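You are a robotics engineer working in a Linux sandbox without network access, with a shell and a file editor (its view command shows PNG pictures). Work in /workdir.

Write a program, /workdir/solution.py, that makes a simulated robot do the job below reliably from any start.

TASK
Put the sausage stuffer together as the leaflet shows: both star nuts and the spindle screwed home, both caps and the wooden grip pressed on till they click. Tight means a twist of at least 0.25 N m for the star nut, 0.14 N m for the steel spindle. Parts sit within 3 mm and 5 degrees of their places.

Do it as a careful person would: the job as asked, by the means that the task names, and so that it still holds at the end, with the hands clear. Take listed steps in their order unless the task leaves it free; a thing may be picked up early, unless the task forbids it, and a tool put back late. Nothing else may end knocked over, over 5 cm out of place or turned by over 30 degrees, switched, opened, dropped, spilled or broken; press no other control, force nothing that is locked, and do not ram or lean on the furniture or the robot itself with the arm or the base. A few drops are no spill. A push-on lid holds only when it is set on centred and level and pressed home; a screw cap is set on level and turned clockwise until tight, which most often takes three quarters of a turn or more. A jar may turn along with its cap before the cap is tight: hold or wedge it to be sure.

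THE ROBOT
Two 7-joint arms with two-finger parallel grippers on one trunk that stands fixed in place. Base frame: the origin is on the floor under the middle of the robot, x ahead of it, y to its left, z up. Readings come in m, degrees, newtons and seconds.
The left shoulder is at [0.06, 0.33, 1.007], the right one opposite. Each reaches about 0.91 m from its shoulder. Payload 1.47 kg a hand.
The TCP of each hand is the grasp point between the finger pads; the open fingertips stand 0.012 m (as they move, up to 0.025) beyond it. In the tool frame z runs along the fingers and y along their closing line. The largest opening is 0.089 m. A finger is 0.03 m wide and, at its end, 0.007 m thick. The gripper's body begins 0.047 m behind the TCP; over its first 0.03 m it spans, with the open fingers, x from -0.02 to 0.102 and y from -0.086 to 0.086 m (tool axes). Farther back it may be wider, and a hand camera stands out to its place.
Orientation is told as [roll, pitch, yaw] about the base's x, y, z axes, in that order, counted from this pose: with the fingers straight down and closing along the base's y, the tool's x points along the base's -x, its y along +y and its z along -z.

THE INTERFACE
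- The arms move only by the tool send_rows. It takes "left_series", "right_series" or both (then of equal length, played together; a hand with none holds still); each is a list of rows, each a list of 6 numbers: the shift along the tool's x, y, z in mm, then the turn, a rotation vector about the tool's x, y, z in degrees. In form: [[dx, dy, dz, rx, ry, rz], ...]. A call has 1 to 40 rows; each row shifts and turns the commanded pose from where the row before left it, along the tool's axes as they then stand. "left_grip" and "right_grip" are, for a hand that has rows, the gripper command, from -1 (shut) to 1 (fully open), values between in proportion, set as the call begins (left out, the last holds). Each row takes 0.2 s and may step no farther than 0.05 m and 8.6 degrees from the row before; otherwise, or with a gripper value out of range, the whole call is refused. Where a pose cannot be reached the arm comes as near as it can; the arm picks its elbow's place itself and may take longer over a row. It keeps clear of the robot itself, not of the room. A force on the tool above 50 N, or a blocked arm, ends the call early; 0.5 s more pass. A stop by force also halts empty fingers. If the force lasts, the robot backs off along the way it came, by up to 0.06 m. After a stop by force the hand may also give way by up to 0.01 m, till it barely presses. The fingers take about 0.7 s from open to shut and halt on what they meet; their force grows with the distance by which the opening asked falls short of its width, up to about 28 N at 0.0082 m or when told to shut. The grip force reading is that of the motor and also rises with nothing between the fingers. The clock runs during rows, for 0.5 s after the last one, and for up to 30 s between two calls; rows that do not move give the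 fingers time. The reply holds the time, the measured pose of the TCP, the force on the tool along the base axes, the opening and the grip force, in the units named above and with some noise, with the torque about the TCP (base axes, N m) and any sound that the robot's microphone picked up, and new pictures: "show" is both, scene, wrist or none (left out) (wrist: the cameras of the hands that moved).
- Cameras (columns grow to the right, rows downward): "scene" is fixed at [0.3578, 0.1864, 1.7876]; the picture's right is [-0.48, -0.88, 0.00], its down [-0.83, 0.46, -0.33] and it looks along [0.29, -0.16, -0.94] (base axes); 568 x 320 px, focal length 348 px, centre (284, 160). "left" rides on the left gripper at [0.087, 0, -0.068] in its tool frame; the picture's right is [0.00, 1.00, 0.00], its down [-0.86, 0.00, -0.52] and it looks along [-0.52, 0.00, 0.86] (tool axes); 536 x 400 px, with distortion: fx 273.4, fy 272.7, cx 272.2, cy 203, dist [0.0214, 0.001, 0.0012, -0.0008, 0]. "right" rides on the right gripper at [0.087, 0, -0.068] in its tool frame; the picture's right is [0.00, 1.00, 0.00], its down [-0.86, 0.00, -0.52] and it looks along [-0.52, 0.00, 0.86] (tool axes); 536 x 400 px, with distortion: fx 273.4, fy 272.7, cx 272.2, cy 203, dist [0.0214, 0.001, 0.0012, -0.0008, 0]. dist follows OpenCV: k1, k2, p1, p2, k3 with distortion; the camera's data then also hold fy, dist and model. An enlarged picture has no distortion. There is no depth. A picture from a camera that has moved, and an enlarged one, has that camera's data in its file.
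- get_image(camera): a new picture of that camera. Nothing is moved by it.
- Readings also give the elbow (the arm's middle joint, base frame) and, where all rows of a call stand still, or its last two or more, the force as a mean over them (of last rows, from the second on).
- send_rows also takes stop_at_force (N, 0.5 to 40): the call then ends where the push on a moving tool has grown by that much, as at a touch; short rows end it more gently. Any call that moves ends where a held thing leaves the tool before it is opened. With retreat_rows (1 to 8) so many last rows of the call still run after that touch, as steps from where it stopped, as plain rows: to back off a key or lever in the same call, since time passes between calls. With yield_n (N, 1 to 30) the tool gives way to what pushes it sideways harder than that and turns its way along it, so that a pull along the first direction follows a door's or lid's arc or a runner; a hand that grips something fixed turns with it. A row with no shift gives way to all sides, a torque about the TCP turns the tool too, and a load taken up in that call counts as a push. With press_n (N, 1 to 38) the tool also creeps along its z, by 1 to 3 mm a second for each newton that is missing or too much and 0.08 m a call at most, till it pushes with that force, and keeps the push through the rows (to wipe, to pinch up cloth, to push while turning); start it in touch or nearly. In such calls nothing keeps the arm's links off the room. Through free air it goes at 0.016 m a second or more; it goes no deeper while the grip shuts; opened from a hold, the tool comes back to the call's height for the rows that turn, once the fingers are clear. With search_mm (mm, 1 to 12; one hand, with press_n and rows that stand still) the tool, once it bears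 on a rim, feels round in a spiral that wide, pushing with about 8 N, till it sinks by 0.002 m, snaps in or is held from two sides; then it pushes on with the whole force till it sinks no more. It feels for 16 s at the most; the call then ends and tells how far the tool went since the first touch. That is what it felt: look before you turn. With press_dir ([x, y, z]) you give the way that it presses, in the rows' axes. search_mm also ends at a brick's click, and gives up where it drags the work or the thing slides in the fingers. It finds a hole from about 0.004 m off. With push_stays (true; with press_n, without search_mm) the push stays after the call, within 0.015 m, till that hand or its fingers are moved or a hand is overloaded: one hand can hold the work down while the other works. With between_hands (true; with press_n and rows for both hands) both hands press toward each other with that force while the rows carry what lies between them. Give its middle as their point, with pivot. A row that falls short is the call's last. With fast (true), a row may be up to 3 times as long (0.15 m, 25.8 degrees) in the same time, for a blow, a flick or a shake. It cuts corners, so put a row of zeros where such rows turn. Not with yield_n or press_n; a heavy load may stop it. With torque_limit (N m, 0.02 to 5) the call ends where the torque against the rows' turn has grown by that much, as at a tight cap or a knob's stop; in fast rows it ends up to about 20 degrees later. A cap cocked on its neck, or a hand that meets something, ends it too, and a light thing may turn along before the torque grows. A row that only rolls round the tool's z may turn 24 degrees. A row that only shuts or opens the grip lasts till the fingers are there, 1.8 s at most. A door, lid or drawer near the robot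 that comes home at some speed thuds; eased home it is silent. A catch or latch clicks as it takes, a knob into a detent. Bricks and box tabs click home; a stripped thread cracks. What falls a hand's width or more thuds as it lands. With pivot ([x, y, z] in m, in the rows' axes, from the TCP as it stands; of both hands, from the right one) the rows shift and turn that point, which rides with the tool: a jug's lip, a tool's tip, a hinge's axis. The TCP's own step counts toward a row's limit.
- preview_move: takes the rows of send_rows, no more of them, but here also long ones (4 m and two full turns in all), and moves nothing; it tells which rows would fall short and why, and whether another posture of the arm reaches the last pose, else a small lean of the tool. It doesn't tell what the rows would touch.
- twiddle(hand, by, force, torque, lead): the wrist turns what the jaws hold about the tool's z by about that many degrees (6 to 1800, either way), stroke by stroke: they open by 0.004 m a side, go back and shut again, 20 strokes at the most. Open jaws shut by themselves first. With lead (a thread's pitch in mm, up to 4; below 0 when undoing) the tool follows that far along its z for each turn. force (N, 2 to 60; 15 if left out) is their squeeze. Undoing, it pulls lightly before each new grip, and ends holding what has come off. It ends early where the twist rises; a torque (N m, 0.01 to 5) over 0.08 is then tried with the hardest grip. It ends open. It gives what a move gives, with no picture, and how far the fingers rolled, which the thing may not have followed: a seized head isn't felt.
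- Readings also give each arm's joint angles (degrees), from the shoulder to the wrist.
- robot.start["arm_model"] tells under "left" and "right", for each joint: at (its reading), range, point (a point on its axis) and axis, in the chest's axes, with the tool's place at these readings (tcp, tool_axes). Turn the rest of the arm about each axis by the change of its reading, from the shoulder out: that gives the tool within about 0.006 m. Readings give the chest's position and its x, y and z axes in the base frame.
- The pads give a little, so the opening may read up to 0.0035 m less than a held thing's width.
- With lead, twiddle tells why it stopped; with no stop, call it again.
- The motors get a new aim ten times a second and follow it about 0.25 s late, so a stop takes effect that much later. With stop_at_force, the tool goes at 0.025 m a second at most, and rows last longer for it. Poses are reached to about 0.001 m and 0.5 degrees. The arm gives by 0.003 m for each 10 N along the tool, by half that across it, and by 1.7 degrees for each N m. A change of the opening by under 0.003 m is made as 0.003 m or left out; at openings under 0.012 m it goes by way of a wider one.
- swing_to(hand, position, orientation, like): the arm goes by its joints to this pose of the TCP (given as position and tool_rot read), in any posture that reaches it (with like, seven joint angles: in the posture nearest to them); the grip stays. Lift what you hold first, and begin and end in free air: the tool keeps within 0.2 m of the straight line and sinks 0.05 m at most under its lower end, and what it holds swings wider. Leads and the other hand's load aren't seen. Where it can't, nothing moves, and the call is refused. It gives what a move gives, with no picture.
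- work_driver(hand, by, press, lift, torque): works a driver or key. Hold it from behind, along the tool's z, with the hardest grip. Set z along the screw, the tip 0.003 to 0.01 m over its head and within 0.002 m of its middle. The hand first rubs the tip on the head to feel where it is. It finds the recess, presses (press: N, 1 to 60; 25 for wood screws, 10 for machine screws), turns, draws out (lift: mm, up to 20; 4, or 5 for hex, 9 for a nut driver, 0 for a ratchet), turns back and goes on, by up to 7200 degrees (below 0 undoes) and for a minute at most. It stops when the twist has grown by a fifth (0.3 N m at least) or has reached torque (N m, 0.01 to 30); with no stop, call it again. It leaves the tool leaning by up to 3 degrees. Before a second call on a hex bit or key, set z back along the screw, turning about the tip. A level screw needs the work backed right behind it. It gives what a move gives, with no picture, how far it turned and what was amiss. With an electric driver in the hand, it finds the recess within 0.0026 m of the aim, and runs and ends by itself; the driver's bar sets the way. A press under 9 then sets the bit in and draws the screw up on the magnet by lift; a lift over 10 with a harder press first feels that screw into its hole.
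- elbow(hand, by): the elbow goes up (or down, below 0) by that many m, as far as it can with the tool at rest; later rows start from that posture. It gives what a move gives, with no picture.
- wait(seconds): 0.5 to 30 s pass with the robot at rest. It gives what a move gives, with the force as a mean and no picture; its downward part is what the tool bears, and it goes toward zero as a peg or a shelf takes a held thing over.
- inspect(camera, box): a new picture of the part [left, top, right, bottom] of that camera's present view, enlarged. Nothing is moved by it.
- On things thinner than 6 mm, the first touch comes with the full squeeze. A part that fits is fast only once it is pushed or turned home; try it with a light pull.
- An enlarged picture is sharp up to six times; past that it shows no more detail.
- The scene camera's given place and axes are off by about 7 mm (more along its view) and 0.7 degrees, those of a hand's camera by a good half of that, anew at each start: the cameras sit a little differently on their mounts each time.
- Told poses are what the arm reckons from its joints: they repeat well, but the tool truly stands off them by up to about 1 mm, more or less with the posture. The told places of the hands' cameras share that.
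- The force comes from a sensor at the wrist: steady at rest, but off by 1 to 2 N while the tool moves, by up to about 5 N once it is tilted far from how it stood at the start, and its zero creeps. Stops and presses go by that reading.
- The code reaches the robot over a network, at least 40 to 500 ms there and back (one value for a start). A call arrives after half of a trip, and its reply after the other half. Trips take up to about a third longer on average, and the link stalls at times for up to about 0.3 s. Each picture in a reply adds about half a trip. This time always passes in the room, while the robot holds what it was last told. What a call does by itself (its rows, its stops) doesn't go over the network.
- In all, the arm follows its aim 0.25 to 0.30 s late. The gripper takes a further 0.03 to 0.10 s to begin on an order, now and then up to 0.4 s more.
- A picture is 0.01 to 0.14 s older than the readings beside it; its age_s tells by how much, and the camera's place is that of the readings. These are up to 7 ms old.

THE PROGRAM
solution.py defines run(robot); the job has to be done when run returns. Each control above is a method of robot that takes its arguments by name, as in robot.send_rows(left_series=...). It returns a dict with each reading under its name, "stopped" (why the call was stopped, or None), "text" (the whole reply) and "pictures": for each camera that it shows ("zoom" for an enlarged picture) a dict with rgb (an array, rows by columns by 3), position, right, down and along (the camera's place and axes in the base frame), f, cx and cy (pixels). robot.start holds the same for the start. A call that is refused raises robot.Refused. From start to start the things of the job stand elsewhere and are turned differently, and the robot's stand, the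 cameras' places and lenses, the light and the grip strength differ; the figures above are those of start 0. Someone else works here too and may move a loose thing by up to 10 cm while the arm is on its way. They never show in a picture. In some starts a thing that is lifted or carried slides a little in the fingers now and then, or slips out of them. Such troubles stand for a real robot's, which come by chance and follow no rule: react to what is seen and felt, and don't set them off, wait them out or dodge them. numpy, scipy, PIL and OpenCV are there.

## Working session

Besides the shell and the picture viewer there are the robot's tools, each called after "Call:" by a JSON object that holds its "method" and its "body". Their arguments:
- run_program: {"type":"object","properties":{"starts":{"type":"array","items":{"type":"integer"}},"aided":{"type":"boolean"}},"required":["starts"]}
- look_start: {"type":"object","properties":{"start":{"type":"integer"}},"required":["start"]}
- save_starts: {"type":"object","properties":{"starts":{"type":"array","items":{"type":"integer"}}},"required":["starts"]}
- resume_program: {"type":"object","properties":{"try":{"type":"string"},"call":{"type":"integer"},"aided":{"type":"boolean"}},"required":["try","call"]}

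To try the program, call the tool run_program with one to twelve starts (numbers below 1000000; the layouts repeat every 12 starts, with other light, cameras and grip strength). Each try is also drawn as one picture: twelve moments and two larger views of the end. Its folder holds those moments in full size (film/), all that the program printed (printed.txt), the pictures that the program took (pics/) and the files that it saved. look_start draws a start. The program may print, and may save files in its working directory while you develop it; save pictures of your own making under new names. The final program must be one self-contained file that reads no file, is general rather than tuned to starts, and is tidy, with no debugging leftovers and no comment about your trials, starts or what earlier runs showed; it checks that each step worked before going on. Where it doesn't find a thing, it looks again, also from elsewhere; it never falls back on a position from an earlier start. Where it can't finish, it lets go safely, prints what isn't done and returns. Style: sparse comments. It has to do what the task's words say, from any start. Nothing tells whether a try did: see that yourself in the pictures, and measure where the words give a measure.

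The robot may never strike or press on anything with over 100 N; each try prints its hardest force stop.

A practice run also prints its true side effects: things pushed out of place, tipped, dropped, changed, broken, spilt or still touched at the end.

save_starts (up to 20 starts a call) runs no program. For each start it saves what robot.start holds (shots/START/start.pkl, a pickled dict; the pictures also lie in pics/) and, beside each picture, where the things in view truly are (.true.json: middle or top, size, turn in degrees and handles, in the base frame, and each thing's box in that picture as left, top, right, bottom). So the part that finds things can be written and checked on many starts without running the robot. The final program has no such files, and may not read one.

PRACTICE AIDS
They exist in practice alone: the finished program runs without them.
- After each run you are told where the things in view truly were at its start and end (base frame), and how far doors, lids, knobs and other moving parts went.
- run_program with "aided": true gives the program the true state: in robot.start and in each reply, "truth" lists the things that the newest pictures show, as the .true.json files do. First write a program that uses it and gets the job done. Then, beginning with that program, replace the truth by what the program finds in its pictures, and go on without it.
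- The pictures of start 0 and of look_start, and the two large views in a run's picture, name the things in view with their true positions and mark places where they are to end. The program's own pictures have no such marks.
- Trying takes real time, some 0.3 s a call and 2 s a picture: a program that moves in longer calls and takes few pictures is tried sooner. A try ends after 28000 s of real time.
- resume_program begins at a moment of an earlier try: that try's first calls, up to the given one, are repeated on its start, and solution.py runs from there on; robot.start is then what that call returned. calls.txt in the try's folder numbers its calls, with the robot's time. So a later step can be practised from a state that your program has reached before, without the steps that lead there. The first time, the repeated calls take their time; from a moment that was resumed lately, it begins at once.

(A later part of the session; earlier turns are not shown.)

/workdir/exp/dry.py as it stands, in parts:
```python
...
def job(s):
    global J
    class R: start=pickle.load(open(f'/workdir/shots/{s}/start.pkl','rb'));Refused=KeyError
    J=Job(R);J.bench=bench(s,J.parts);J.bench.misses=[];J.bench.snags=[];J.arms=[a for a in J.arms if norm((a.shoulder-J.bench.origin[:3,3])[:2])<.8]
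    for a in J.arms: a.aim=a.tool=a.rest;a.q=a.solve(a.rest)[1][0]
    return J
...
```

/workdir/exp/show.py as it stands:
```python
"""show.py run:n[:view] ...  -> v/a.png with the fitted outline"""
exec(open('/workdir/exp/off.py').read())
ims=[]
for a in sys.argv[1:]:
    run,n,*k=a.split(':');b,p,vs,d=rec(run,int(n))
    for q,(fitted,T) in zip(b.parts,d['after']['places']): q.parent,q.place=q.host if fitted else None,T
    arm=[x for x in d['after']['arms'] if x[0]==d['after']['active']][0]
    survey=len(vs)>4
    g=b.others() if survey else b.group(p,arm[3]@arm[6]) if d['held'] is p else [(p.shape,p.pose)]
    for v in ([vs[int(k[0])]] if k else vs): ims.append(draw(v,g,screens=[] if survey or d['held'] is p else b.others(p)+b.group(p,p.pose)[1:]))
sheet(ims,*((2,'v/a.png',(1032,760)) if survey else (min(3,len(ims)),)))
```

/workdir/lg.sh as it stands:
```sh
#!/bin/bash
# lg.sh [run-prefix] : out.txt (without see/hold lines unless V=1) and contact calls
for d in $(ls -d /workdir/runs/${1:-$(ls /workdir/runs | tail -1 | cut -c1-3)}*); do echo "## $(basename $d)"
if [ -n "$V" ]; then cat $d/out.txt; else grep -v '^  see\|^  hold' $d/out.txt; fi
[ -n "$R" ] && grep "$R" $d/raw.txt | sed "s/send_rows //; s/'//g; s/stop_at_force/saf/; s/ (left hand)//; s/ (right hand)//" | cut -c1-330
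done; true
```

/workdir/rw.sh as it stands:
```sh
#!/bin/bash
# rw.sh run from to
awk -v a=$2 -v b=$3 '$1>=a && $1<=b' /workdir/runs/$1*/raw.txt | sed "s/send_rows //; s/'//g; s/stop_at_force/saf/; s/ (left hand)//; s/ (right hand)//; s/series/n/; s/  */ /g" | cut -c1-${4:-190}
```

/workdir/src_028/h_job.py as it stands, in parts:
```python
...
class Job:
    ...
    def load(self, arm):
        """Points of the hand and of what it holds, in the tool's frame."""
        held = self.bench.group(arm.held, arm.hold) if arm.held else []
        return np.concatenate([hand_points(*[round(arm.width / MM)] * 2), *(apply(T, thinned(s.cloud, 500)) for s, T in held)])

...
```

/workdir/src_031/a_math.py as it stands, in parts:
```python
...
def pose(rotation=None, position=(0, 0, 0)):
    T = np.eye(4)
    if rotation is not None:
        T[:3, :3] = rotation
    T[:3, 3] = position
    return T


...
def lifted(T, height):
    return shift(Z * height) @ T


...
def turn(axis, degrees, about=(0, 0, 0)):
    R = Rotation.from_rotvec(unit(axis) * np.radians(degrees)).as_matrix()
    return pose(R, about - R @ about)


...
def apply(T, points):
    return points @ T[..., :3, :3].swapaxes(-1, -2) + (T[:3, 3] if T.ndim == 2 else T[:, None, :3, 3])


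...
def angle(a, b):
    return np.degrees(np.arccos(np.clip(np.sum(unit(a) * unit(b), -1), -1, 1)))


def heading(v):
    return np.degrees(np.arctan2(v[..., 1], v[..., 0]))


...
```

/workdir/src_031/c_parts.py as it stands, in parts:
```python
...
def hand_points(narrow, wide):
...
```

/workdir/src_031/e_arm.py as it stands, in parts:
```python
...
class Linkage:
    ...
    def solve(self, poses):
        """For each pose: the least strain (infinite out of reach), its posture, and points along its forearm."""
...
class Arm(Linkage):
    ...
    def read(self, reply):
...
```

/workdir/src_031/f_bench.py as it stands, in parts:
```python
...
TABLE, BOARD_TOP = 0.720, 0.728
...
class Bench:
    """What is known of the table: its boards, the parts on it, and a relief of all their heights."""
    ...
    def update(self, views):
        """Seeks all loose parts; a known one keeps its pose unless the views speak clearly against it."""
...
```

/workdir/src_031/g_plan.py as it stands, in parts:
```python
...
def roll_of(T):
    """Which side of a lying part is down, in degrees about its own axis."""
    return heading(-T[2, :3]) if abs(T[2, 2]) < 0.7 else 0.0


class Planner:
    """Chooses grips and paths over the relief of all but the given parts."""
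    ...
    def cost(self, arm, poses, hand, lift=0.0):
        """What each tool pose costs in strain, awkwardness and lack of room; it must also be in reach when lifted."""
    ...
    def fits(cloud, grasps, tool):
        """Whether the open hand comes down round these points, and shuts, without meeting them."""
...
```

```bash
cd /workdir && V=1 ./lg.sh 031_start170 | sed -n '/fit spindle/,$p' | head -50 | cut -c1-200; for s in 168 175 176 179; do ./lg.sh 031_start$s | grep -A1 -B2 'TROUBLE\|SHORT\|^##' | cut -c1-160; ./lg.sh 031_start$s | grep 'lower calls\|end call' | awk '{printf "%s ", $4} END {print ""}'; done
```

```text
== ck 762 fit spindle [1683s]
  see spindle r73 0.34 0.04 [0. 0. 0.] err [ -33.2 -190.     7.7] tilt 82.3/82 yaw -90.3/7
TROUBLE the spindle is not where it was measure:1567 < approach:1536 < examine:1545 < fit:1840
== ck 770 trouble [1698s]
 let_go 770 1 
mount right [ 3.1  2.5 -9.5] [ 3.7 -0.9 -2.3] 0.92
mount left [ 5.3 -1.6 -7.9] [-4.7 -0.5  1.7] 0.88
survey r74 missing [] off []
== ck 808 fit spindle [1746s]
  see spindle r75 0.41 0.35 [-3.9  0.9  0.1] err [ 0.6  1.1 -0.2] tilt 82.4/82 yaw 12.0/7
TROUBLE no hand reaches the spindle hover:1607 < straddle:1615 < pick:1629 < fit:1844
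== ck 815 trouble [1768s]
 let_go 815 1 
mount right [ 3.1  2.5 -9.5] [ 3.7 -0.9 -2.3] 0.93
mount left [ 5.3 -1.6 -7.9] [-4.7 -0.5  1.7] 0.83
survey r76 missing [] off []
== ck 853 fit spindle [1826s]
  see spindle r77 0.39 0.35 [ 0.   0.2 -0. ] err [ 0.7  1.3 -0.2] tilt 82.4/82 yaw 11.7/7
TROUBLE no hand reaches the spindle hover:1607 < straddle:1615 < pick:1629 < fit:1844
== ck 860 trouble [1850s]
 let_go 860 1 
mount right [ 3.1  2.5 -9.5] [ 3.7 -0.9 -2.3] 0.93
mount left [ 5.3 -1.6 -7.9] [-4.7 -0.5  1.7] 0.89
survey r78 missing [] off []
== ck 898 fit spindle [1906s]
  see spindle r79 0.41 0.36 [ 0.2 -0.2  0. ] err [ 0.9  1.1 -0.2] tilt 82.4/82 yaw 10.6/7
TROUBLE no hand reaches the spindle hover:1607 < straddle:1615 < pick:1629 < fit:1844
== ck 905 trouble [1927s]
 let_go 905 1 
mount right [ 3.1  2.5 -9.5] [ 3.7 -0.9 -2.3] 0.93
mount left [ 5.3 -1.6 -7.9] [-4.7 -0.5  1.7] 0.83
survey r80 missing [] off []
== ck 943 fit spindle [1985s]
  see spindle r81 0.39 0.36 [-0.1  0.1 -0. ] err [ 0.8  1.2 -0.2] tilt 82.4/82 yaw 11.5/7
TROUBLE no hand reaches the spindle hover:1607 < straddle:1615 < pick:1629 < fit:1844
== ck 950 trouble [2009s]
 let_go 950 1 
mount right [ 3.1  2.5 -9.5] [ 3.7 -0.9 -2.3] 0.93
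 swing left 977 1 True
mount left [ 5.3 -1.6 -7.9] [-4.7 -0.5  1.7] 0.89
survey r82 missing [] off []
== ck 990 fit spindle [2065s]
  see spindle r83 0.42 0.37 [-0.1 -0.3  0. ] err [ 0.7  1.  -0.2] tilt 82.4/82 yaw 13.5/7
TROUBLE no hand reaches the spindle hover:1607 < straddle:1615 < pick:1629 < fit:1844
== ck 997 trouble [2085s]
 let_go 997 1 
LEFT ['spindle', 'handwheel', 'red cap', 'wooden grip']
end call 1000 [2092s, cpu 242s, 445 MB]
## 031_start168
mount right [3.6 0.4 3.9] [-1.4 -8.   7.4] 0.92
22 3 1 1 3 4 8 1 1 1 3 3 1 [2546s, 
## 031_start175
mount right [-1.6 -0.1 -6.7] [-0.6 -1.8  1.4] 0.92
1 3 1 3 4 4 1 1 1 1 1 1 1 [2135s, 
## 031_start176
mount right [ 2.7  1.5 -1.8] [ 6.4  4.7 -2.7] 0.91
--
== ck 116 insert nozzle [328s]
 lower calls 116 46 off [ 1.7 -0.8  6.9]
TROUBLE the nozzle did not go in lower:1729 < insert:1764 < fit:1846
== ck 162 trouble [410s]
--
== ck 415 fit tube [900s]
 pick tube left cost 3.1 tilt 40 call 421
TROUBLE the tube slipped out of the fingers read:816 < run:843 < move:856 < glide:859 < travel:1457 < approach:1532 < offer:1705 < fit:1845
== ck 439 trouble [959s]
--
== ck 1004 fit red cap [2193s]
 pick red cap left cost 2.1 tilt 10 call 1011
TROUBLE the red cap slipped out of the fingers read:816 < run:843 < move:856 < glide:859 < travel:1457 < approach:1532 < offer:1705 < fit:1845
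== ck 1028 trouble [2237s]
1 46 1 1 1 3 3 1 1 1 1 1 1 1 [2410s, 
## 031_start179
mount left [-0.1 -1.5 -4.1] [-0.4 -5.  -2.9] 0.89
--
== ck 672 fit handwheel [1732s]
 pick handwheel left cost 0.4 tilt 10 call 678
TROUBLE the handwheel slipped out of the fingers read:816 < run:843 < move:856 < glide:859 < travel:1457 < approach:1532 < offer:1705 < fit:1845
== ck 693 trouble [1764s]
--
 swing left 775 1 True
 pick red cap left cost 0.6 tilt 0 call 782
TROUBLE the red cap slipped out of the fingers read:816 < run:843 < move:856 < glide:859 < travel:1457 < approach:1532 < offer:1705 < fit:1845
== ck 797 trouble [1928s]
1 1 1 1 3 2 1 1 1 1 1 1 1 [2127s, 
```

```bash
cd /workdir && export OMP_NUM_THREADS=1 OPENBLAS_NUM_THREADS=1 && python3 exp/show.py 031_start170:1:3 031_start170:1:1 031_start170:74:2 031_start170:74:1; ls runs/031_start170 | grep -v 'pkl$'; ./lg.sh 031_start170 | grep 'survey\|TROUBLE\|== ck' | head -40; cat exp/why.py
```

```text
calls.txt
film
film.png
out.txt
pics
printed.txt
raw.txt
solution.py
survey r1 missing [] off []
== ck 44 fit canister [196s]
== ck 75 insert canister [264s]
== ck 91 fit nozzle [285s]
== ck 122 insert nozzle [345s]
== ck 131 fit vent cap [358s]
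== ck 197 insert vent cap [479s]
== ck 211 fit piston [494s]
== ck 244 insert piston [558s]
== ck 253 fit tube [572s]
== ck 288 insert tube [653s]
== ck 301 fit tube [698s]
== ck 334 insert tube [760s]
== ck 346 fit crossbar [796s]
== ck 383 insert crossbar [865s]
== ck 392 fit star nut [877s]
== ck 426 insert star nut [947s]
== ck 544 fit star nut [1294s]
== ck 575 insert star nut [1333s]
== ck 762 fit spindle [1683s]
TROUBLE the spindle is not where it was measure:1567 < approach:1536 < examine:1545 < fit:1840
== ck 770 trouble [1698s]
survey r74 missing [] off []
== ck 808 fit spindle [1746s]
TROUBLE no hand reaches the spindle hover:1607 < straddle:1615 < pick:1629 < fit:1844
== ck 815 trouble [1768s]
survey r76 missing [] off []
== ck 853 fit spindle [1826s]
TROUBLE no hand reaches the spindle hover:1607 < straddle:1615 < pick:1629 < fit:1844
== ck 860 trouble [1850s]
survey r78 missing [] off []
== ck 898 fit spindle [1906s]
TROUBLE no hand reaches the spindle hover:1607 < straddle:1615 < pick:1629 < fit:1844
== ck 905 trouble [1927s]
survey r80 missing [] off []
== ck 943 fit spindle [1985s]
TROUBLE no hand reaches the spindle hover:1607 < straddle:1615 < pick:1629 < fit:1844
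== ck 950 trouble [2009s]
survey r82 missing [] off []
== ck 990 fit spindle [2065s]
__name__='x';exec(open('/workdir/exp/dry.py').read())
s,i=map(int,sys.argv[1:3]);job(s);p=J.parts[i]
for q in J.parts[1:i]: q.parent,q.place=q.host,[s for s in q.seats if not any(o.parent and o.name==q.name and gap(o.place,s)[0]<.02 for o in J.parts)][0]
pl=Planner(J.bench,p);print(p.name,p.pose[:3,3]*1e3,p.pose[:3,2],'host',p.host.pose[:3,3]*1e3,heading(p.host.pose[:3,0]))
cloud=apply(p.pose,p.shape.cloud)
for a in J.arms:
  for g in p.grasps:
    hand=hand_points(g.width,g.opening);pk=pl.cost(a,p.pose@g.poses,hand,.04);u=np.flatnonzero(np.isfinite(pk))
    ok=[k for k in u if pl.fits(cloud,g,p.pose@g.poses[k])]
    def D(k): G=g.poses[k];return f'{angle(G[:3,2],-Z):.0f}/{G[2,3]*1e3:.0f}'
    print(a.side,'pick',len(u),'fits',len(ok),sorted({D(k) for k in ok}))
    pc=pl.cost(a,(p.host.pose@p.seats)[:,None]@g.poses[:len(g.poses)//(24 if not p.folds else 4)],hand,p.entry+.015).min(0)
    print(' place',sorted({D(k) for k in np.flatnonzero(np.isfinite(pc))}))
```

View /workdir/v/a.png

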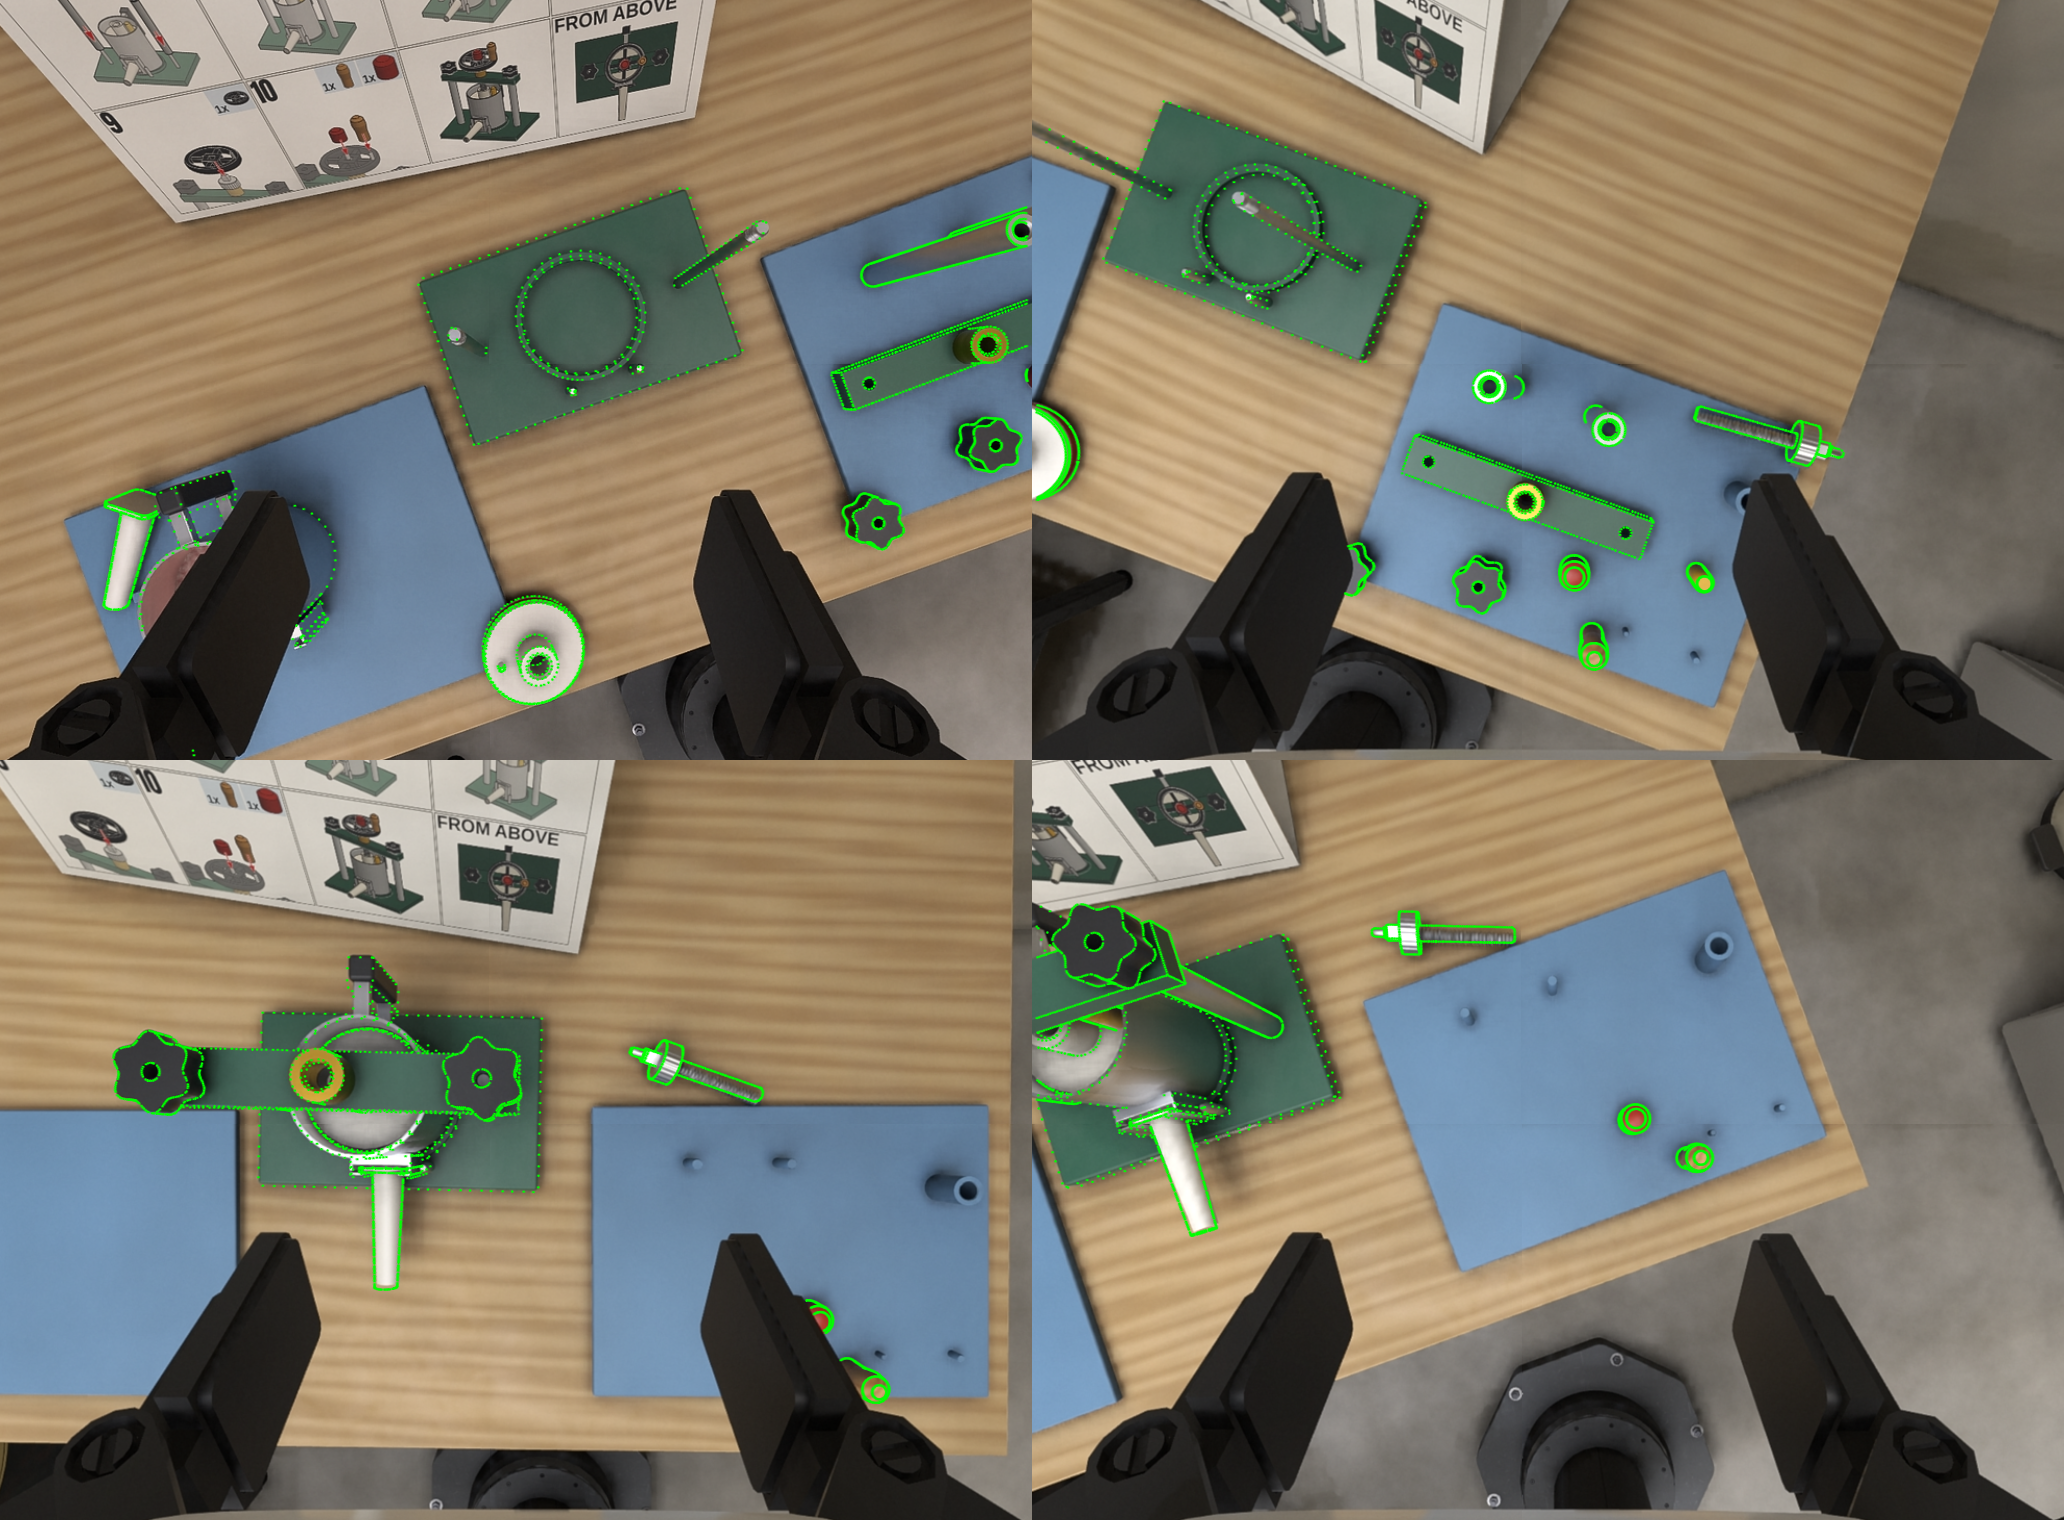

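```bash
cd /workdir && export OMP_NUM_THREADS=1 OPENBLAS_NUM_THREADS=1 && cat exp/dry.py && cat ed.py && cat src/a_math.py | head -130
```

```text
"""kinematic dry run: dry.py layout[:seed] ...   (seed: one loose thing is moved by up to 10 cm)"""
exec(open('/workdir/exp/off.py').read())
import traceback
cv2.setNumThreads(1)
LOG=[];S=dict(rows=0)
def note(t):
    if t not in LOG[-2:]: LOG.append(t)
def run_(a,path,opening=None,**o):
    if opening is not None: a.width=opening if opening else (S['w']*MM if a.room else 0)
    if not len(path): return None
    ps=np.array([a.aim,*path]);k=3 if o.get('fast') else 1
    assert all(gap(A,B)[0]<=.05*k and gap(A,B)[1]<=8.6*k for A,B in zip(ps,ps[1:])),'row too long'
    S['rows']+=len(path)+3.5
    if opening is None and S.get('strokes',0)<6:
        q=a.follow(a.q,path);fn=[f.name for f in traceback.extract_stack() if f.filename.endswith('h_job.py')][-1]
        if q is None:
            c,q,_=a.solve(np.array(path));note(f'!SHORT({fn}{"" if np.isfinite(c).all() else " far"})');q=q[np.isfinite(c)]
        if len(q): a.q=q[-1]
        if J.bench.boards:
            pl=Planner(J.bench,a.held,S.get('part') if a.room or fn in('straddle','rise','push_home') else None);d=pl.sunk(pl.heights,apply(np.array(path),hand_points(*[round(a.width/MM)]*2))).max()
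            if d>0: note(f'!HIT({fn} {d*1e3:.0f})')
    a.aim=a.tool=path[-1]
    if o.get('torque_limit') and not a.held:
        S['strokes']=S.get('strokes',0)+1
        if S['part'].place[2,3]-S['part'].seats[0][2,3]<1e-5: note(f"x{S.pop('strokes')}");return 'torque'
def call_(a,c,position,orientation,like):
    a.aim=a.tool=pose(Rotation.from_euler('xyz',orientation,degrees=True).as_matrix()@DOWN,position);a.q=np.radians(like)*a.signs;note('swing');return dict(stopped=None)
Arm.run,Arm.call,Arm.settle=run_,call_,lambda a:None
Arm.look=lambda *a:0;Job.measure=Job.measure_hold=Job.check=lambda *a:None
Job.holds_fast=Job.tighten=lambda *a:True
Job.press=lambda j,a,t:(setattr(a,"clicked",True),30)[1]
Job.lower=lambda j,a,T,short:a.move(lifted(T,short-2.5*MM)@inv(a.hold))
Job.survey=lambda j:setattr(j,'surveys',1)
def wrap(cls,name,f):
    old=getattr(cls,name);setattr(cls,name,lambda *a,**k:f(old,*a,**k))
def tilt(T): return f'{angle(T[:3,2],-Z):.0f}'
def _h(old,j,p,m):
    if m.arm: S['w']=m.grasps.width;S['part']=p;note(f'{m.arm.side[0]}{m.cost:.1f} t{tilt(p.pose@m.grasp)}')
    return old(j,p,m)
def _f(old,j,p):
    t=time.time();LOG.append('|'+p.name[:4])
    try: old(j,p)
    except Trouble as e:
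        note(f'!!{e}');a=j.active
        if not p.parent: p.parent,p.place=p.host,[s for s in p.seats if not any(o.parent and o.name==p.name and gap(o.place,s)[0]<.02 for o in j.parts)][0]
        if a: a.take(None);a.room=None
    if time.time()-t>25: note(f'({time.time()-t:.0f}s)')
def _s(old,j,a,T):
    note('set'+tilt(T@inv(a.hold)));j.travel(a,lifted(T,.015)@inv(a.hold));a.move(T@inv(a.hold));a.held.place=T;j.release(a)
wrap(Job,'hover',_h);wrap(Job,'fit',_f);wrap(Job,'insert',lambda old,j,a,*x:(note('in'+tilt(a.aim)),old(j,a,*x)));wrap(Job,'set_down',_s)
def job(s):
    global J
    class R: start=pickle.load(open(f'/workdir/shots/{s}/start.pkl','rb'));Refused=KeyError
    J=Job(R);J.bench=bench(s,J.parts);J.bench.misses=[];J.bench.snags=[];J.arms=[a for a in J.arms if norm((a.shoulder-J.bench.origin[:3,3])[:2])<.8]
    for a in J.arms: a.aim=a.tool=a.rest;a.q=a.solve(a.rest)[1][0]
    return J
if __name__=='__main__':
  for arg in sys.argv[1:]:
    s=int(arg.split(':')[0]);job(s);LOG.clear();S['rows']=0;t=time.time()
    J.assemble();print(arg,*LOG,f"|| sim {S['rows']*.2:.0f}s cpu {time.time()-t:.0f}s",flush=True)
def sub(f,*pairs):
    f='/workdir/'+f;s=open(f).read()
    for a,b in zip(pairs[::2],pairs[1::2]):
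        assert s.count(a)==1,(s.count(a),a)
        s=s.replace(a,b)
    open(f,'w').write(s)
def method(f,text):
    """replaces (or appends before marker) the def with the same name"""
    import re
    f='/workdir/'+f;s=open(f).read();text=text.strip('\n')+'\n';ind,name=re.match(r'( *)def (\w+)',text).groups()
    m=re.search(r'^%sdef %s\(.*?\n(?=\n+ {0,%d}\S|\n*\Z)'%(ind,name,len(ind)),s,re.S|re.M);assert m,name
    open(f,'w').write(s[:m.start()]+text+s[m.end():])
"""Assembles the sausage stuffer: finds each part with the hand cameras, plans a grip for it and fits it."""
from collections import namedtuple
from contextlib import suppress
from functools import lru_cache
from itertools import islice, product

import cv2
import numpy as np
from scipy.spatial.transform import Rotation

MM = 0.001
X, Y, Z = np.eye(3)


class Trouble(Exception):
    """A step did not work out; the part, if given, is not where it was thought to be."""

    def __init__(self, text, part=None):
        super().__init__(text)
        self.part = part


def first(items):
    return items[0]


# ---------------------------------------------------------------- poses

def dot(a, b):
    return np.einsum("...i,...i->...", a, b)


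def norm(v):
    return np.sqrt(dot(v, v))


def unit(v):
    v = np.asarray(v, float)
    return v / (norm(v)[..., None] + 1e-12)


def pose(rotation=None, position=(0, 0, 0)):
    T = np.eye(4)
    if rotation is not None:
        T[:3, :3] = rotation
    T[:3, 3] = position
    return T


def shift(v):
    return pose(None, v)


def lifted(T, height):
    return shift(Z * height) @ T


def at_height(T, height):
    return lifted(T, height - T[2, 3])


def mm(x, y, z):
    return np.array([x, y, z]) * MM


def turn(axis, degrees, about=(0, 0, 0)):
    R = Rotation.from_rotvec(unit(axis) * np.radians(degrees)).as_matrix()
    return pose(R, about - R @ about)


def inv(T):
    return np.linalg.inv(T)


def apply(T, points):
    return points @ T[..., :3, :3].swapaxes(-1, -2) + (T[:3, 3] if T.ndim == 2 else T[:, None, :3, 3])


def rotvec(R):
    return Rotation.from_matrix(R[..., :3, :3]).as_rotvec()


def nudged(T, step, about):
    R = Rotation.from_rotvec(step[3:]).as_matrix()
    return pose(R, about - R @ about + step[:3]) @ T


def angle(a, b):
    return np.degrees(np.arccos(np.clip(np.sum(unit(a) * unit(b), -1), -1, 1)))


def heading(v):
    return np.degrees(np.arctan2(v[..., 1], v[..., 0]))


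def level(degrees):
    a = np.radians(degrees)
    return np.stack([np.cos(a), np.sin(a), 0 * a], -1)


def frame(z, y, position=(0, 0, 0)):
    z = unit(z)
    x = unit(np.cross(y, z))
    return pose(np.c_[x, np.cross(z, x), z], position)


def between(A, B, share):
    R = Rotation.from_rotvec(rotvec(inv(A) @ B) * share).as_matrix()
    return pose(A[:3, :3] @ R, A[:3, 3] + (B[:3, 3] - A[:3, 3]) * share)


def gap(A, B):
    return norm(A[:3, 3] - B[:3, 3]), np.degrees(norm(rotvec(inv(A) @ B)))


def alike(A, B, millimetres, degrees):
    return np.less(gap(A, B), (millimetres * MM, degrees)).all()
```

```bash
cd /workdir && export OMP_NUM_THREADS=1 OPENBLAS_NUM_THREADS=1 && cat > exp/why2.py <<'E'
"""why2.py run ck partindex"""
__name__='x';exec(open('/workdir/exp/dry.py').read())
run,ck,i=sys.argv[1],sys.argv[2],int(sys.argv[3]);s=int(run.split('start')[1])%12;job(s);p=J.parts[i]
d=pickle.load(open(f'/workdir/runs/{run}/ck{ck}.pkl','rb'));J.bench=Bench(d['bench']['origin'],J.parts);vars(J.bench).update(d['bench'])
for q,(f,T) in zip(J.parts,d['places']): q.parent,q.place=q.host if f else None,T
pl=Planner(J.bench,p);print(p.name,p.pose[:3,3]*1e3,p.pose[:3,2],'host',p.host.pose[:3,3]*1e3,heading(p.host.pose[:3,0]))
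cloud=apply(p.pose,p.shape.cloud)
for a in J.arms:
  for g in p.grasps:
    poses=turn(Z,roll_of(p.pose)*g.round)@g.poses
    hand=hand_points(g.width,g.opening);pk=pl.cost(a,p.pose@poses,hand,.04);u=np.flatnonzero(np.isfinite(pk))
    st=a.solve(p.pose@poses)[0];st2=a.solve(lifted(p.pose@poses,.04))[0]
    ok=[k for k in u if pl.fits(cloud,g,p.pose@poses[k])]
    def D(k): G=poses[k];return f'{angle(G[:3,2],-Z):.0f}/{G[2,3]*1e3:.0f}'
    print(a.side,'reach',np.isfinite(st).sum(),np.isfinite(st+st2).sum(),'pick',len(u),'fits',len(ok),sorted({(D(k),round(angle((p.pose@poses[k])[:3,2],-Z))) for k in ok}))
    pc=pl.cost(a,(p.host.pose@p.seats)[:,None]@g.poses[:len(g.poses)//(24 if g.round else 4)],hand,p.entry+.015).min(0)
    print(' place',sorted({D(k) for k in np.flatnonzero(np.isfinite(pc))}))
cv2.imwrite('/workdir/v/b.png',np.uint8(np.clip((pl.heights-TABLE)*1500+40,0,255))[::-1,::-1])
E
python3 exp/why2.py 031_start170 853 10
```

```text
spindle [ 783.16 -157.21  725.48] [0.34 0.93 0.13] host [780.44 124.94 865.65] 178.88280408929674
right reach 308 308 pick 3 fits 3 [('120/79', 38), ('120/81', 38)]
 place ['45/86', '45/89', '45/91', '45/94', '45/96', '45/99', '60/84', '60/88', '60/90', '60/94', '60/96', '75/85', '75/86', '75/92', '75/93', '90/74', '90/81', '90/88']
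right reach 352 352 pick 3 fits 0 []
 place []
left reach 206 206 pick 0 fits 0 []
 place ['15/96', '30/100', '30/90', '30/93', '30/96', '30/97', '45/86', '45/89', '45/91', '45/94', '45/96', '45/99', '60/84', '60/88', '60/90', '60/94', '60/96', '75/85', '75/86', '75/92', '75/93', '90/74', '90/81', '90/88']
left reach 167 167 pick 0 fits 0 []
 place []
```

```bash
cd /workdir && cat > exp/track.py <<'E'
"""track.py run name : the true place of a thing over the records"""
import sys,glob,pickle,numpy as np
last=None
for f in sorted(glob.glob(f'/workdir/runs/{sys.argv[1]}/r*.pkl')):
    d=pickle.load(open(f,'rb'));u=[(tuple(np.round(np.array(t['centre'])*1e3).astype(int).tolist()),round(t['yaw']),t['tilt']) for t in d['truth'] if sys.argv[2] in t['name']][:2]
    if u!=last: print(f.split('/')[-1],d['after']['n'],u)
    last=u
E
python3 exp/track.py 031_start170 spindle; python3 exp/track.py 031_start176 nozzle | head; ./rw.sh 031_start176 116 130 150; V=1 ./lg.sh 031_start176 | sed -n '/fit nozzle/,/trouble/p' | head -14 | cut -c1-170;  V=1 ./lg.sh 031_start168 | sed -n '/fit canister/,/fit nozzle/p' | cut -c1-170
```

```text
r001_survey.pkl 44 [((765, -297, 741), 5, 82)]
r038_hold.pkl 274 [((801, -107, 733), 7, 82)]
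r001_survey.pkl 44 [((800, 451, 733), -173, 6)]
r011_hold.pkl 104 [((800, 450, 757), -174, 6)]
r012_hold.pkl 108 [((593, 155, 856), -90, 1)]
r013_hold.pkl 113 [((595, 112, 884), -91, 0)]
r015_hold.pkl 124 [((595, 111, 765), -90, 2)]
r016_hold.pkl 138 [((594, 112, 764), -90, 0)]
r017_hold.pkl 167 [((801, 451, 759), -173, 6)]
r018_survey.pkl 208 [((799, 450, 733), -173, 6)]
r021_hold.pkl 228 [((799, 450, 757), -173, 6)]
r022_hold.pkl 232 [((595, 156, 858), -91, 1)]
116 {n: 17, saf: 8} t221 [609.3 107.2 821.8] F [0.2 0.1 0.4] Mz 0.01 w 20.4 g 25.8 
117 {n: 24, saf: 4, yield_n: 2} t225 [608.8 106.4 794.6] F [ 1.2 -1.5 -1. ] Mz -0.05 w 20.4 g 25.5 row 16: TOUCH 
118 {n: 1} t226 [608.9 106.3 795.8] F [-0.1 -0.8 0. ] Mz -0.02 w 20.4 g 26.0 
119 {n: 10, saf: 4, yield_n: 2} t228 [609. 106. 782.7] F [-0.6 -0.3 1. ] Mz -0.02 w 20.4 g 25.4 row 9: TOUCH 
120 {n: 1} t229 [609. 106. 782.7] F [-0.2 -0.3 0.9] Mz 0.0 w 20.4 g 25.9 
121 {n: 4, saf: 4, yield_n: 2} t230 [609.3 105.7 782.7] F [ 0.4 -0.4 1.1] Mz 0.0 w 20.4 g 26.0 row 3: TOUCH 
122 {n: 4, saf: 4, yield_n: 2} t231 [609.3 105.5 782.7] F [-0.5 -0.2 1.7] Mz 0.01 w 20.4 g 25.7 row 3: TOUCH 
123 wait {seconds: 0.5} t232 [609.3 105.5 782.7] F [-0.6 -0.3 1.4] Mz 0.0 w 20.4 g 25.8 
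125 {n: 1} t234 [610.3 106. 784.3] F [-1.5 0.2 -1.3] Mz 0.01 w 20.4 g 25.6 
126 {n: 6, saf: 4, yield_n: 2} t235 [611.1 105.9 783.2] F [-1.7 0.2 1.1] Mz 0.0 w 20.4 g 25.6 row 4: TOUCH 
127 {n: 1} t236 [609.2 106. 786. ] F [ 1.6 -0.6 -0.1] Mz -0.05 w 20.4 g 25.7 
128 {n: 6, saf: 4, yield_n: 2} t237 [609.1 105.5 782.9] F [ 0.5 -0.4 0.9] Mz -0.02 w 20.4 g 26.3 row 4: TOUCH 
129 {n: 1} t238 [609.5 104.2 785.3] F [ 0.9 -0.4 -1.8] Mz -0.08 w 20.4 g 25.7 
130 {n: 6, saf: 4, yield_n: 2} t239 [609.5 103.8 783.1] F [-1. -0.5 1.8] Mz -0.04 w 20.4 g 26.3 row 4: TOUCH 
== ck 84 fit nozzle [263s]
  see nozzle r9 0.69 0.69 [-0.2  0.1  0.2] err [ 1.   0.1 -0.4] tilt 95.7/6 yaw -81.2/-173
 pick nozzle left cost 2.9 tilt 16 call 90
  see nozzle r10 0.66 0.66 [-0.2  0.  -0. ] err [ 1.  -0.5 -0.4] tilt 95.7/6 yaw -81.1/-173
  hold r11 0.66 w20.4 [-0.3  0.4 -0. ] [0.1 0.3 0.8] err [0.7 0.3 0.1] tilt 95.1/6 yaw -79.4/-174
  hold r12 0.59 w20.4 [-0.  -0.   0.6] [ 0.1 -1.   0. ] err [0.4 0.1 0.4] tilt 90.9/1 yaw -8.6/-90
  hold r13 0.62 w20.4 [-0.5  0.  -1.8] [-0.2 -3.2  0.1] err [ 0.1 -0.7  1.8] tilt 93.0/0 yaw 4.2/-91
  see canister r14 0.59 0.59 [ 0.2 -0.3  0. ] err [ 0.1 -1.5 -0.3] tilt 0.0/0 yaw -90.8/-90
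== ck 116 insert nozzle [328s]
  hold r15 0.62 w20.4 [ 0.2 -0.1 -0. ] [ 0.1 -1.7 -0.4] err [ 0.3 -1.3  2.4] tilt 91.9/2 yaw -3.3/-90
  hold r16 0.64 w20.4 [ 0.3 -0.2  0.5] [ 0.  -2.4 -0.2] err [ 0.1 -1.5  3.2] tilt 92.8/0 yaw 0.2/-90
 lower calls 116 46 off [ 1.7 -0.8  6.9]
TROUBLE the nozzle did not go in lower:1729 < insert:1764 < fit:1846
== ck 162 trouble [410s]
== ck 44 fit canister [188s]
  see canister r2 0.48 0.48 [-0.4  0.3  0.1] err [-1.1  0.5  0. ] tilt 0.0/0 yaw -90.4/-90
 pick canister left cost 2.9 tilt 15 call 50
  see canister r3 0.43 0.36 [0.1 0.2 0. ] err [-0.9  0.2  0. ] tilt 0.0/0 yaw -90.2/-90
  hold r4 0.47 w85.4 [ 0.3 -0.1 -0.9] [ 0.  -0.4  0.1] err [-1.2  0.   0.5] tilt 0.3/0 yaw -90.3/-90
  hold r5 0.46 w85.4 [ 0.   0.1 -0.1] [ 0.1 -0.2 -0.2] err [-1.   0.3  1.3] tilt 0.3/0 yaw -94.0/-94
  hold r6 0.51 w85.4 [ 0.7 -0.2 -1.6] [-0.   0.   0.1] err [-0.2 -0.1  1.9] tilt 0.3/0 yaw -94.1/-94
  see base r7 0.68 0.61 [ 0.1  0.1 -0. ] err [-0.3  0.5 -0.9] tilt 0.1/0 yaw -94.0/-94
== ck 75 insert canister [261s]
  hold r8 0.50 w85.4 [-0.1  0.2  0.1] [-0.2 -0.2  0.2] err [-0.4  0.1  2.1] tilt 0.4/0 yaw -94.4/-94
  hold r9 0.48 w85.4 [-0.1  0.1  0.6] [-0.1  0.7  0.2] err [-1.3 -0.8  1.8] tilt 0.6/1 yaw -94.3/-94
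 lower calls 75 22 off [-1.1 -0.7  2.4]
 over canister r10 views 2 sup 0.47 dz 0.1 err [ 0.3  0.7 -0.4] tilt 0.1/0 yaw -94.0/-94
== ck 105 fit nozzle [305s]
```

```bash
cd /workdir && export OMP_NUM_THREADS=1 OPENBLAS_NUM_THREADS=1 && python3 exp/show.py 031_start176:11 031_start176:13 031_start176:16; V=1 ./lg.sh 031_start170 | sed -n '/ck 253/,/insert tube/p' | cut -c1-150; cat exp/rm.py
```

```text
== ck 253 fit tube [572s]
  see tube r36 0.87 0.87 [ 0.1 -0.3 -0. ] err [-0.1  0.5 -0. ] tilt 0.0/0 yaw -2.5/-89
 pick tube right cost 3.2 tilt 40 call 260
  see tube r37 0.73 0.68 [ 0.   0.2 -0. ] err [ 0.1  0.9 -0. ] tilt 0.0/0 yaw -3.1/-89
  hold r38 0.72 w16.6 [0.  0.1 0.1] [-0.   0.7  0.3] err [ 0.6  1.2 -0.3] tilt 0.9/0 yaw -3.3/-88
  hold r39 0.73 w16.6 [0.2 0.1 0.1] [ 0.1 -0.3 -0.1] err [ 1.1 -0.1 -0.4] tilt 0.3/1 yaw -75.8/-160
  hold r40 0.85 w16.6 [-0.2 -0.1 -0. ] [0.  0.3 0. ] err [ 0.6  0.1 -0.3] tilt 0.1/1 yaw -75.9/-160
  see base r41 0.59 0.59 [-0.9 -0.2  0. ] err [-1.2  0.4 -0.8] tilt 0.1/0 yaw -90.9/-91
== ck 288 insert tube [653s]
"""re-run recorded measurements/checks with the present code: rm.py run-prefix..."""
exec(open('/workdir/exp/off.py').read())
cv2.setNumThreads(1)
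import types
for pre in sys.argv[1:]:
  for run in sorted(glob.glob(f'runs/{pre}*')):
    out=[];t=time.time()
    for f in sorted(glob.glob(run+'/r*_see.pkl')+glob.glob(run+'/r*_over.pkl')):
        b,p,vs,d=rec(0,os.path.abspath(f));n=os.path.basename(f)[1:4]
        def e(T):
            c=apply(T,p.shape.middle);return min((c-u['centre'] for u in d['truth'] if u['name']==tname(p)),key=norm,default=c*0)*1e3
        if 'over' in f:
            if len(vs)>1: s,T=b.seated(p,vs);out.append(f'{n}{p.name[:4]}:o{s:.2f},{(T-p.host.pose@p.seat)[2,3]*1e3:.1f}')
            continue
        if not(p.parent or any(q.parent is p for q in b.parts)): continue
        j=types.SimpleNamespace(bench=b,active=types.SimpleNamespace(held=d['held']))
        try: Job.measure(j,p,vs);T=p.pose
        except Trouble: out.append(f'{n}{p.name[:4]}:TROUBLE');continue
        for q,(fitted,S) in zip(b.parts,d['after']['places']): q.place=S
        out.append(f'{n}{p.name[:4]}:{norm(e(p.pose)):.1f}>{norm(e(T)):.1f}')
    print(run[5:],*out,f'{time.time()-t:.0f}s',flush=True)
```

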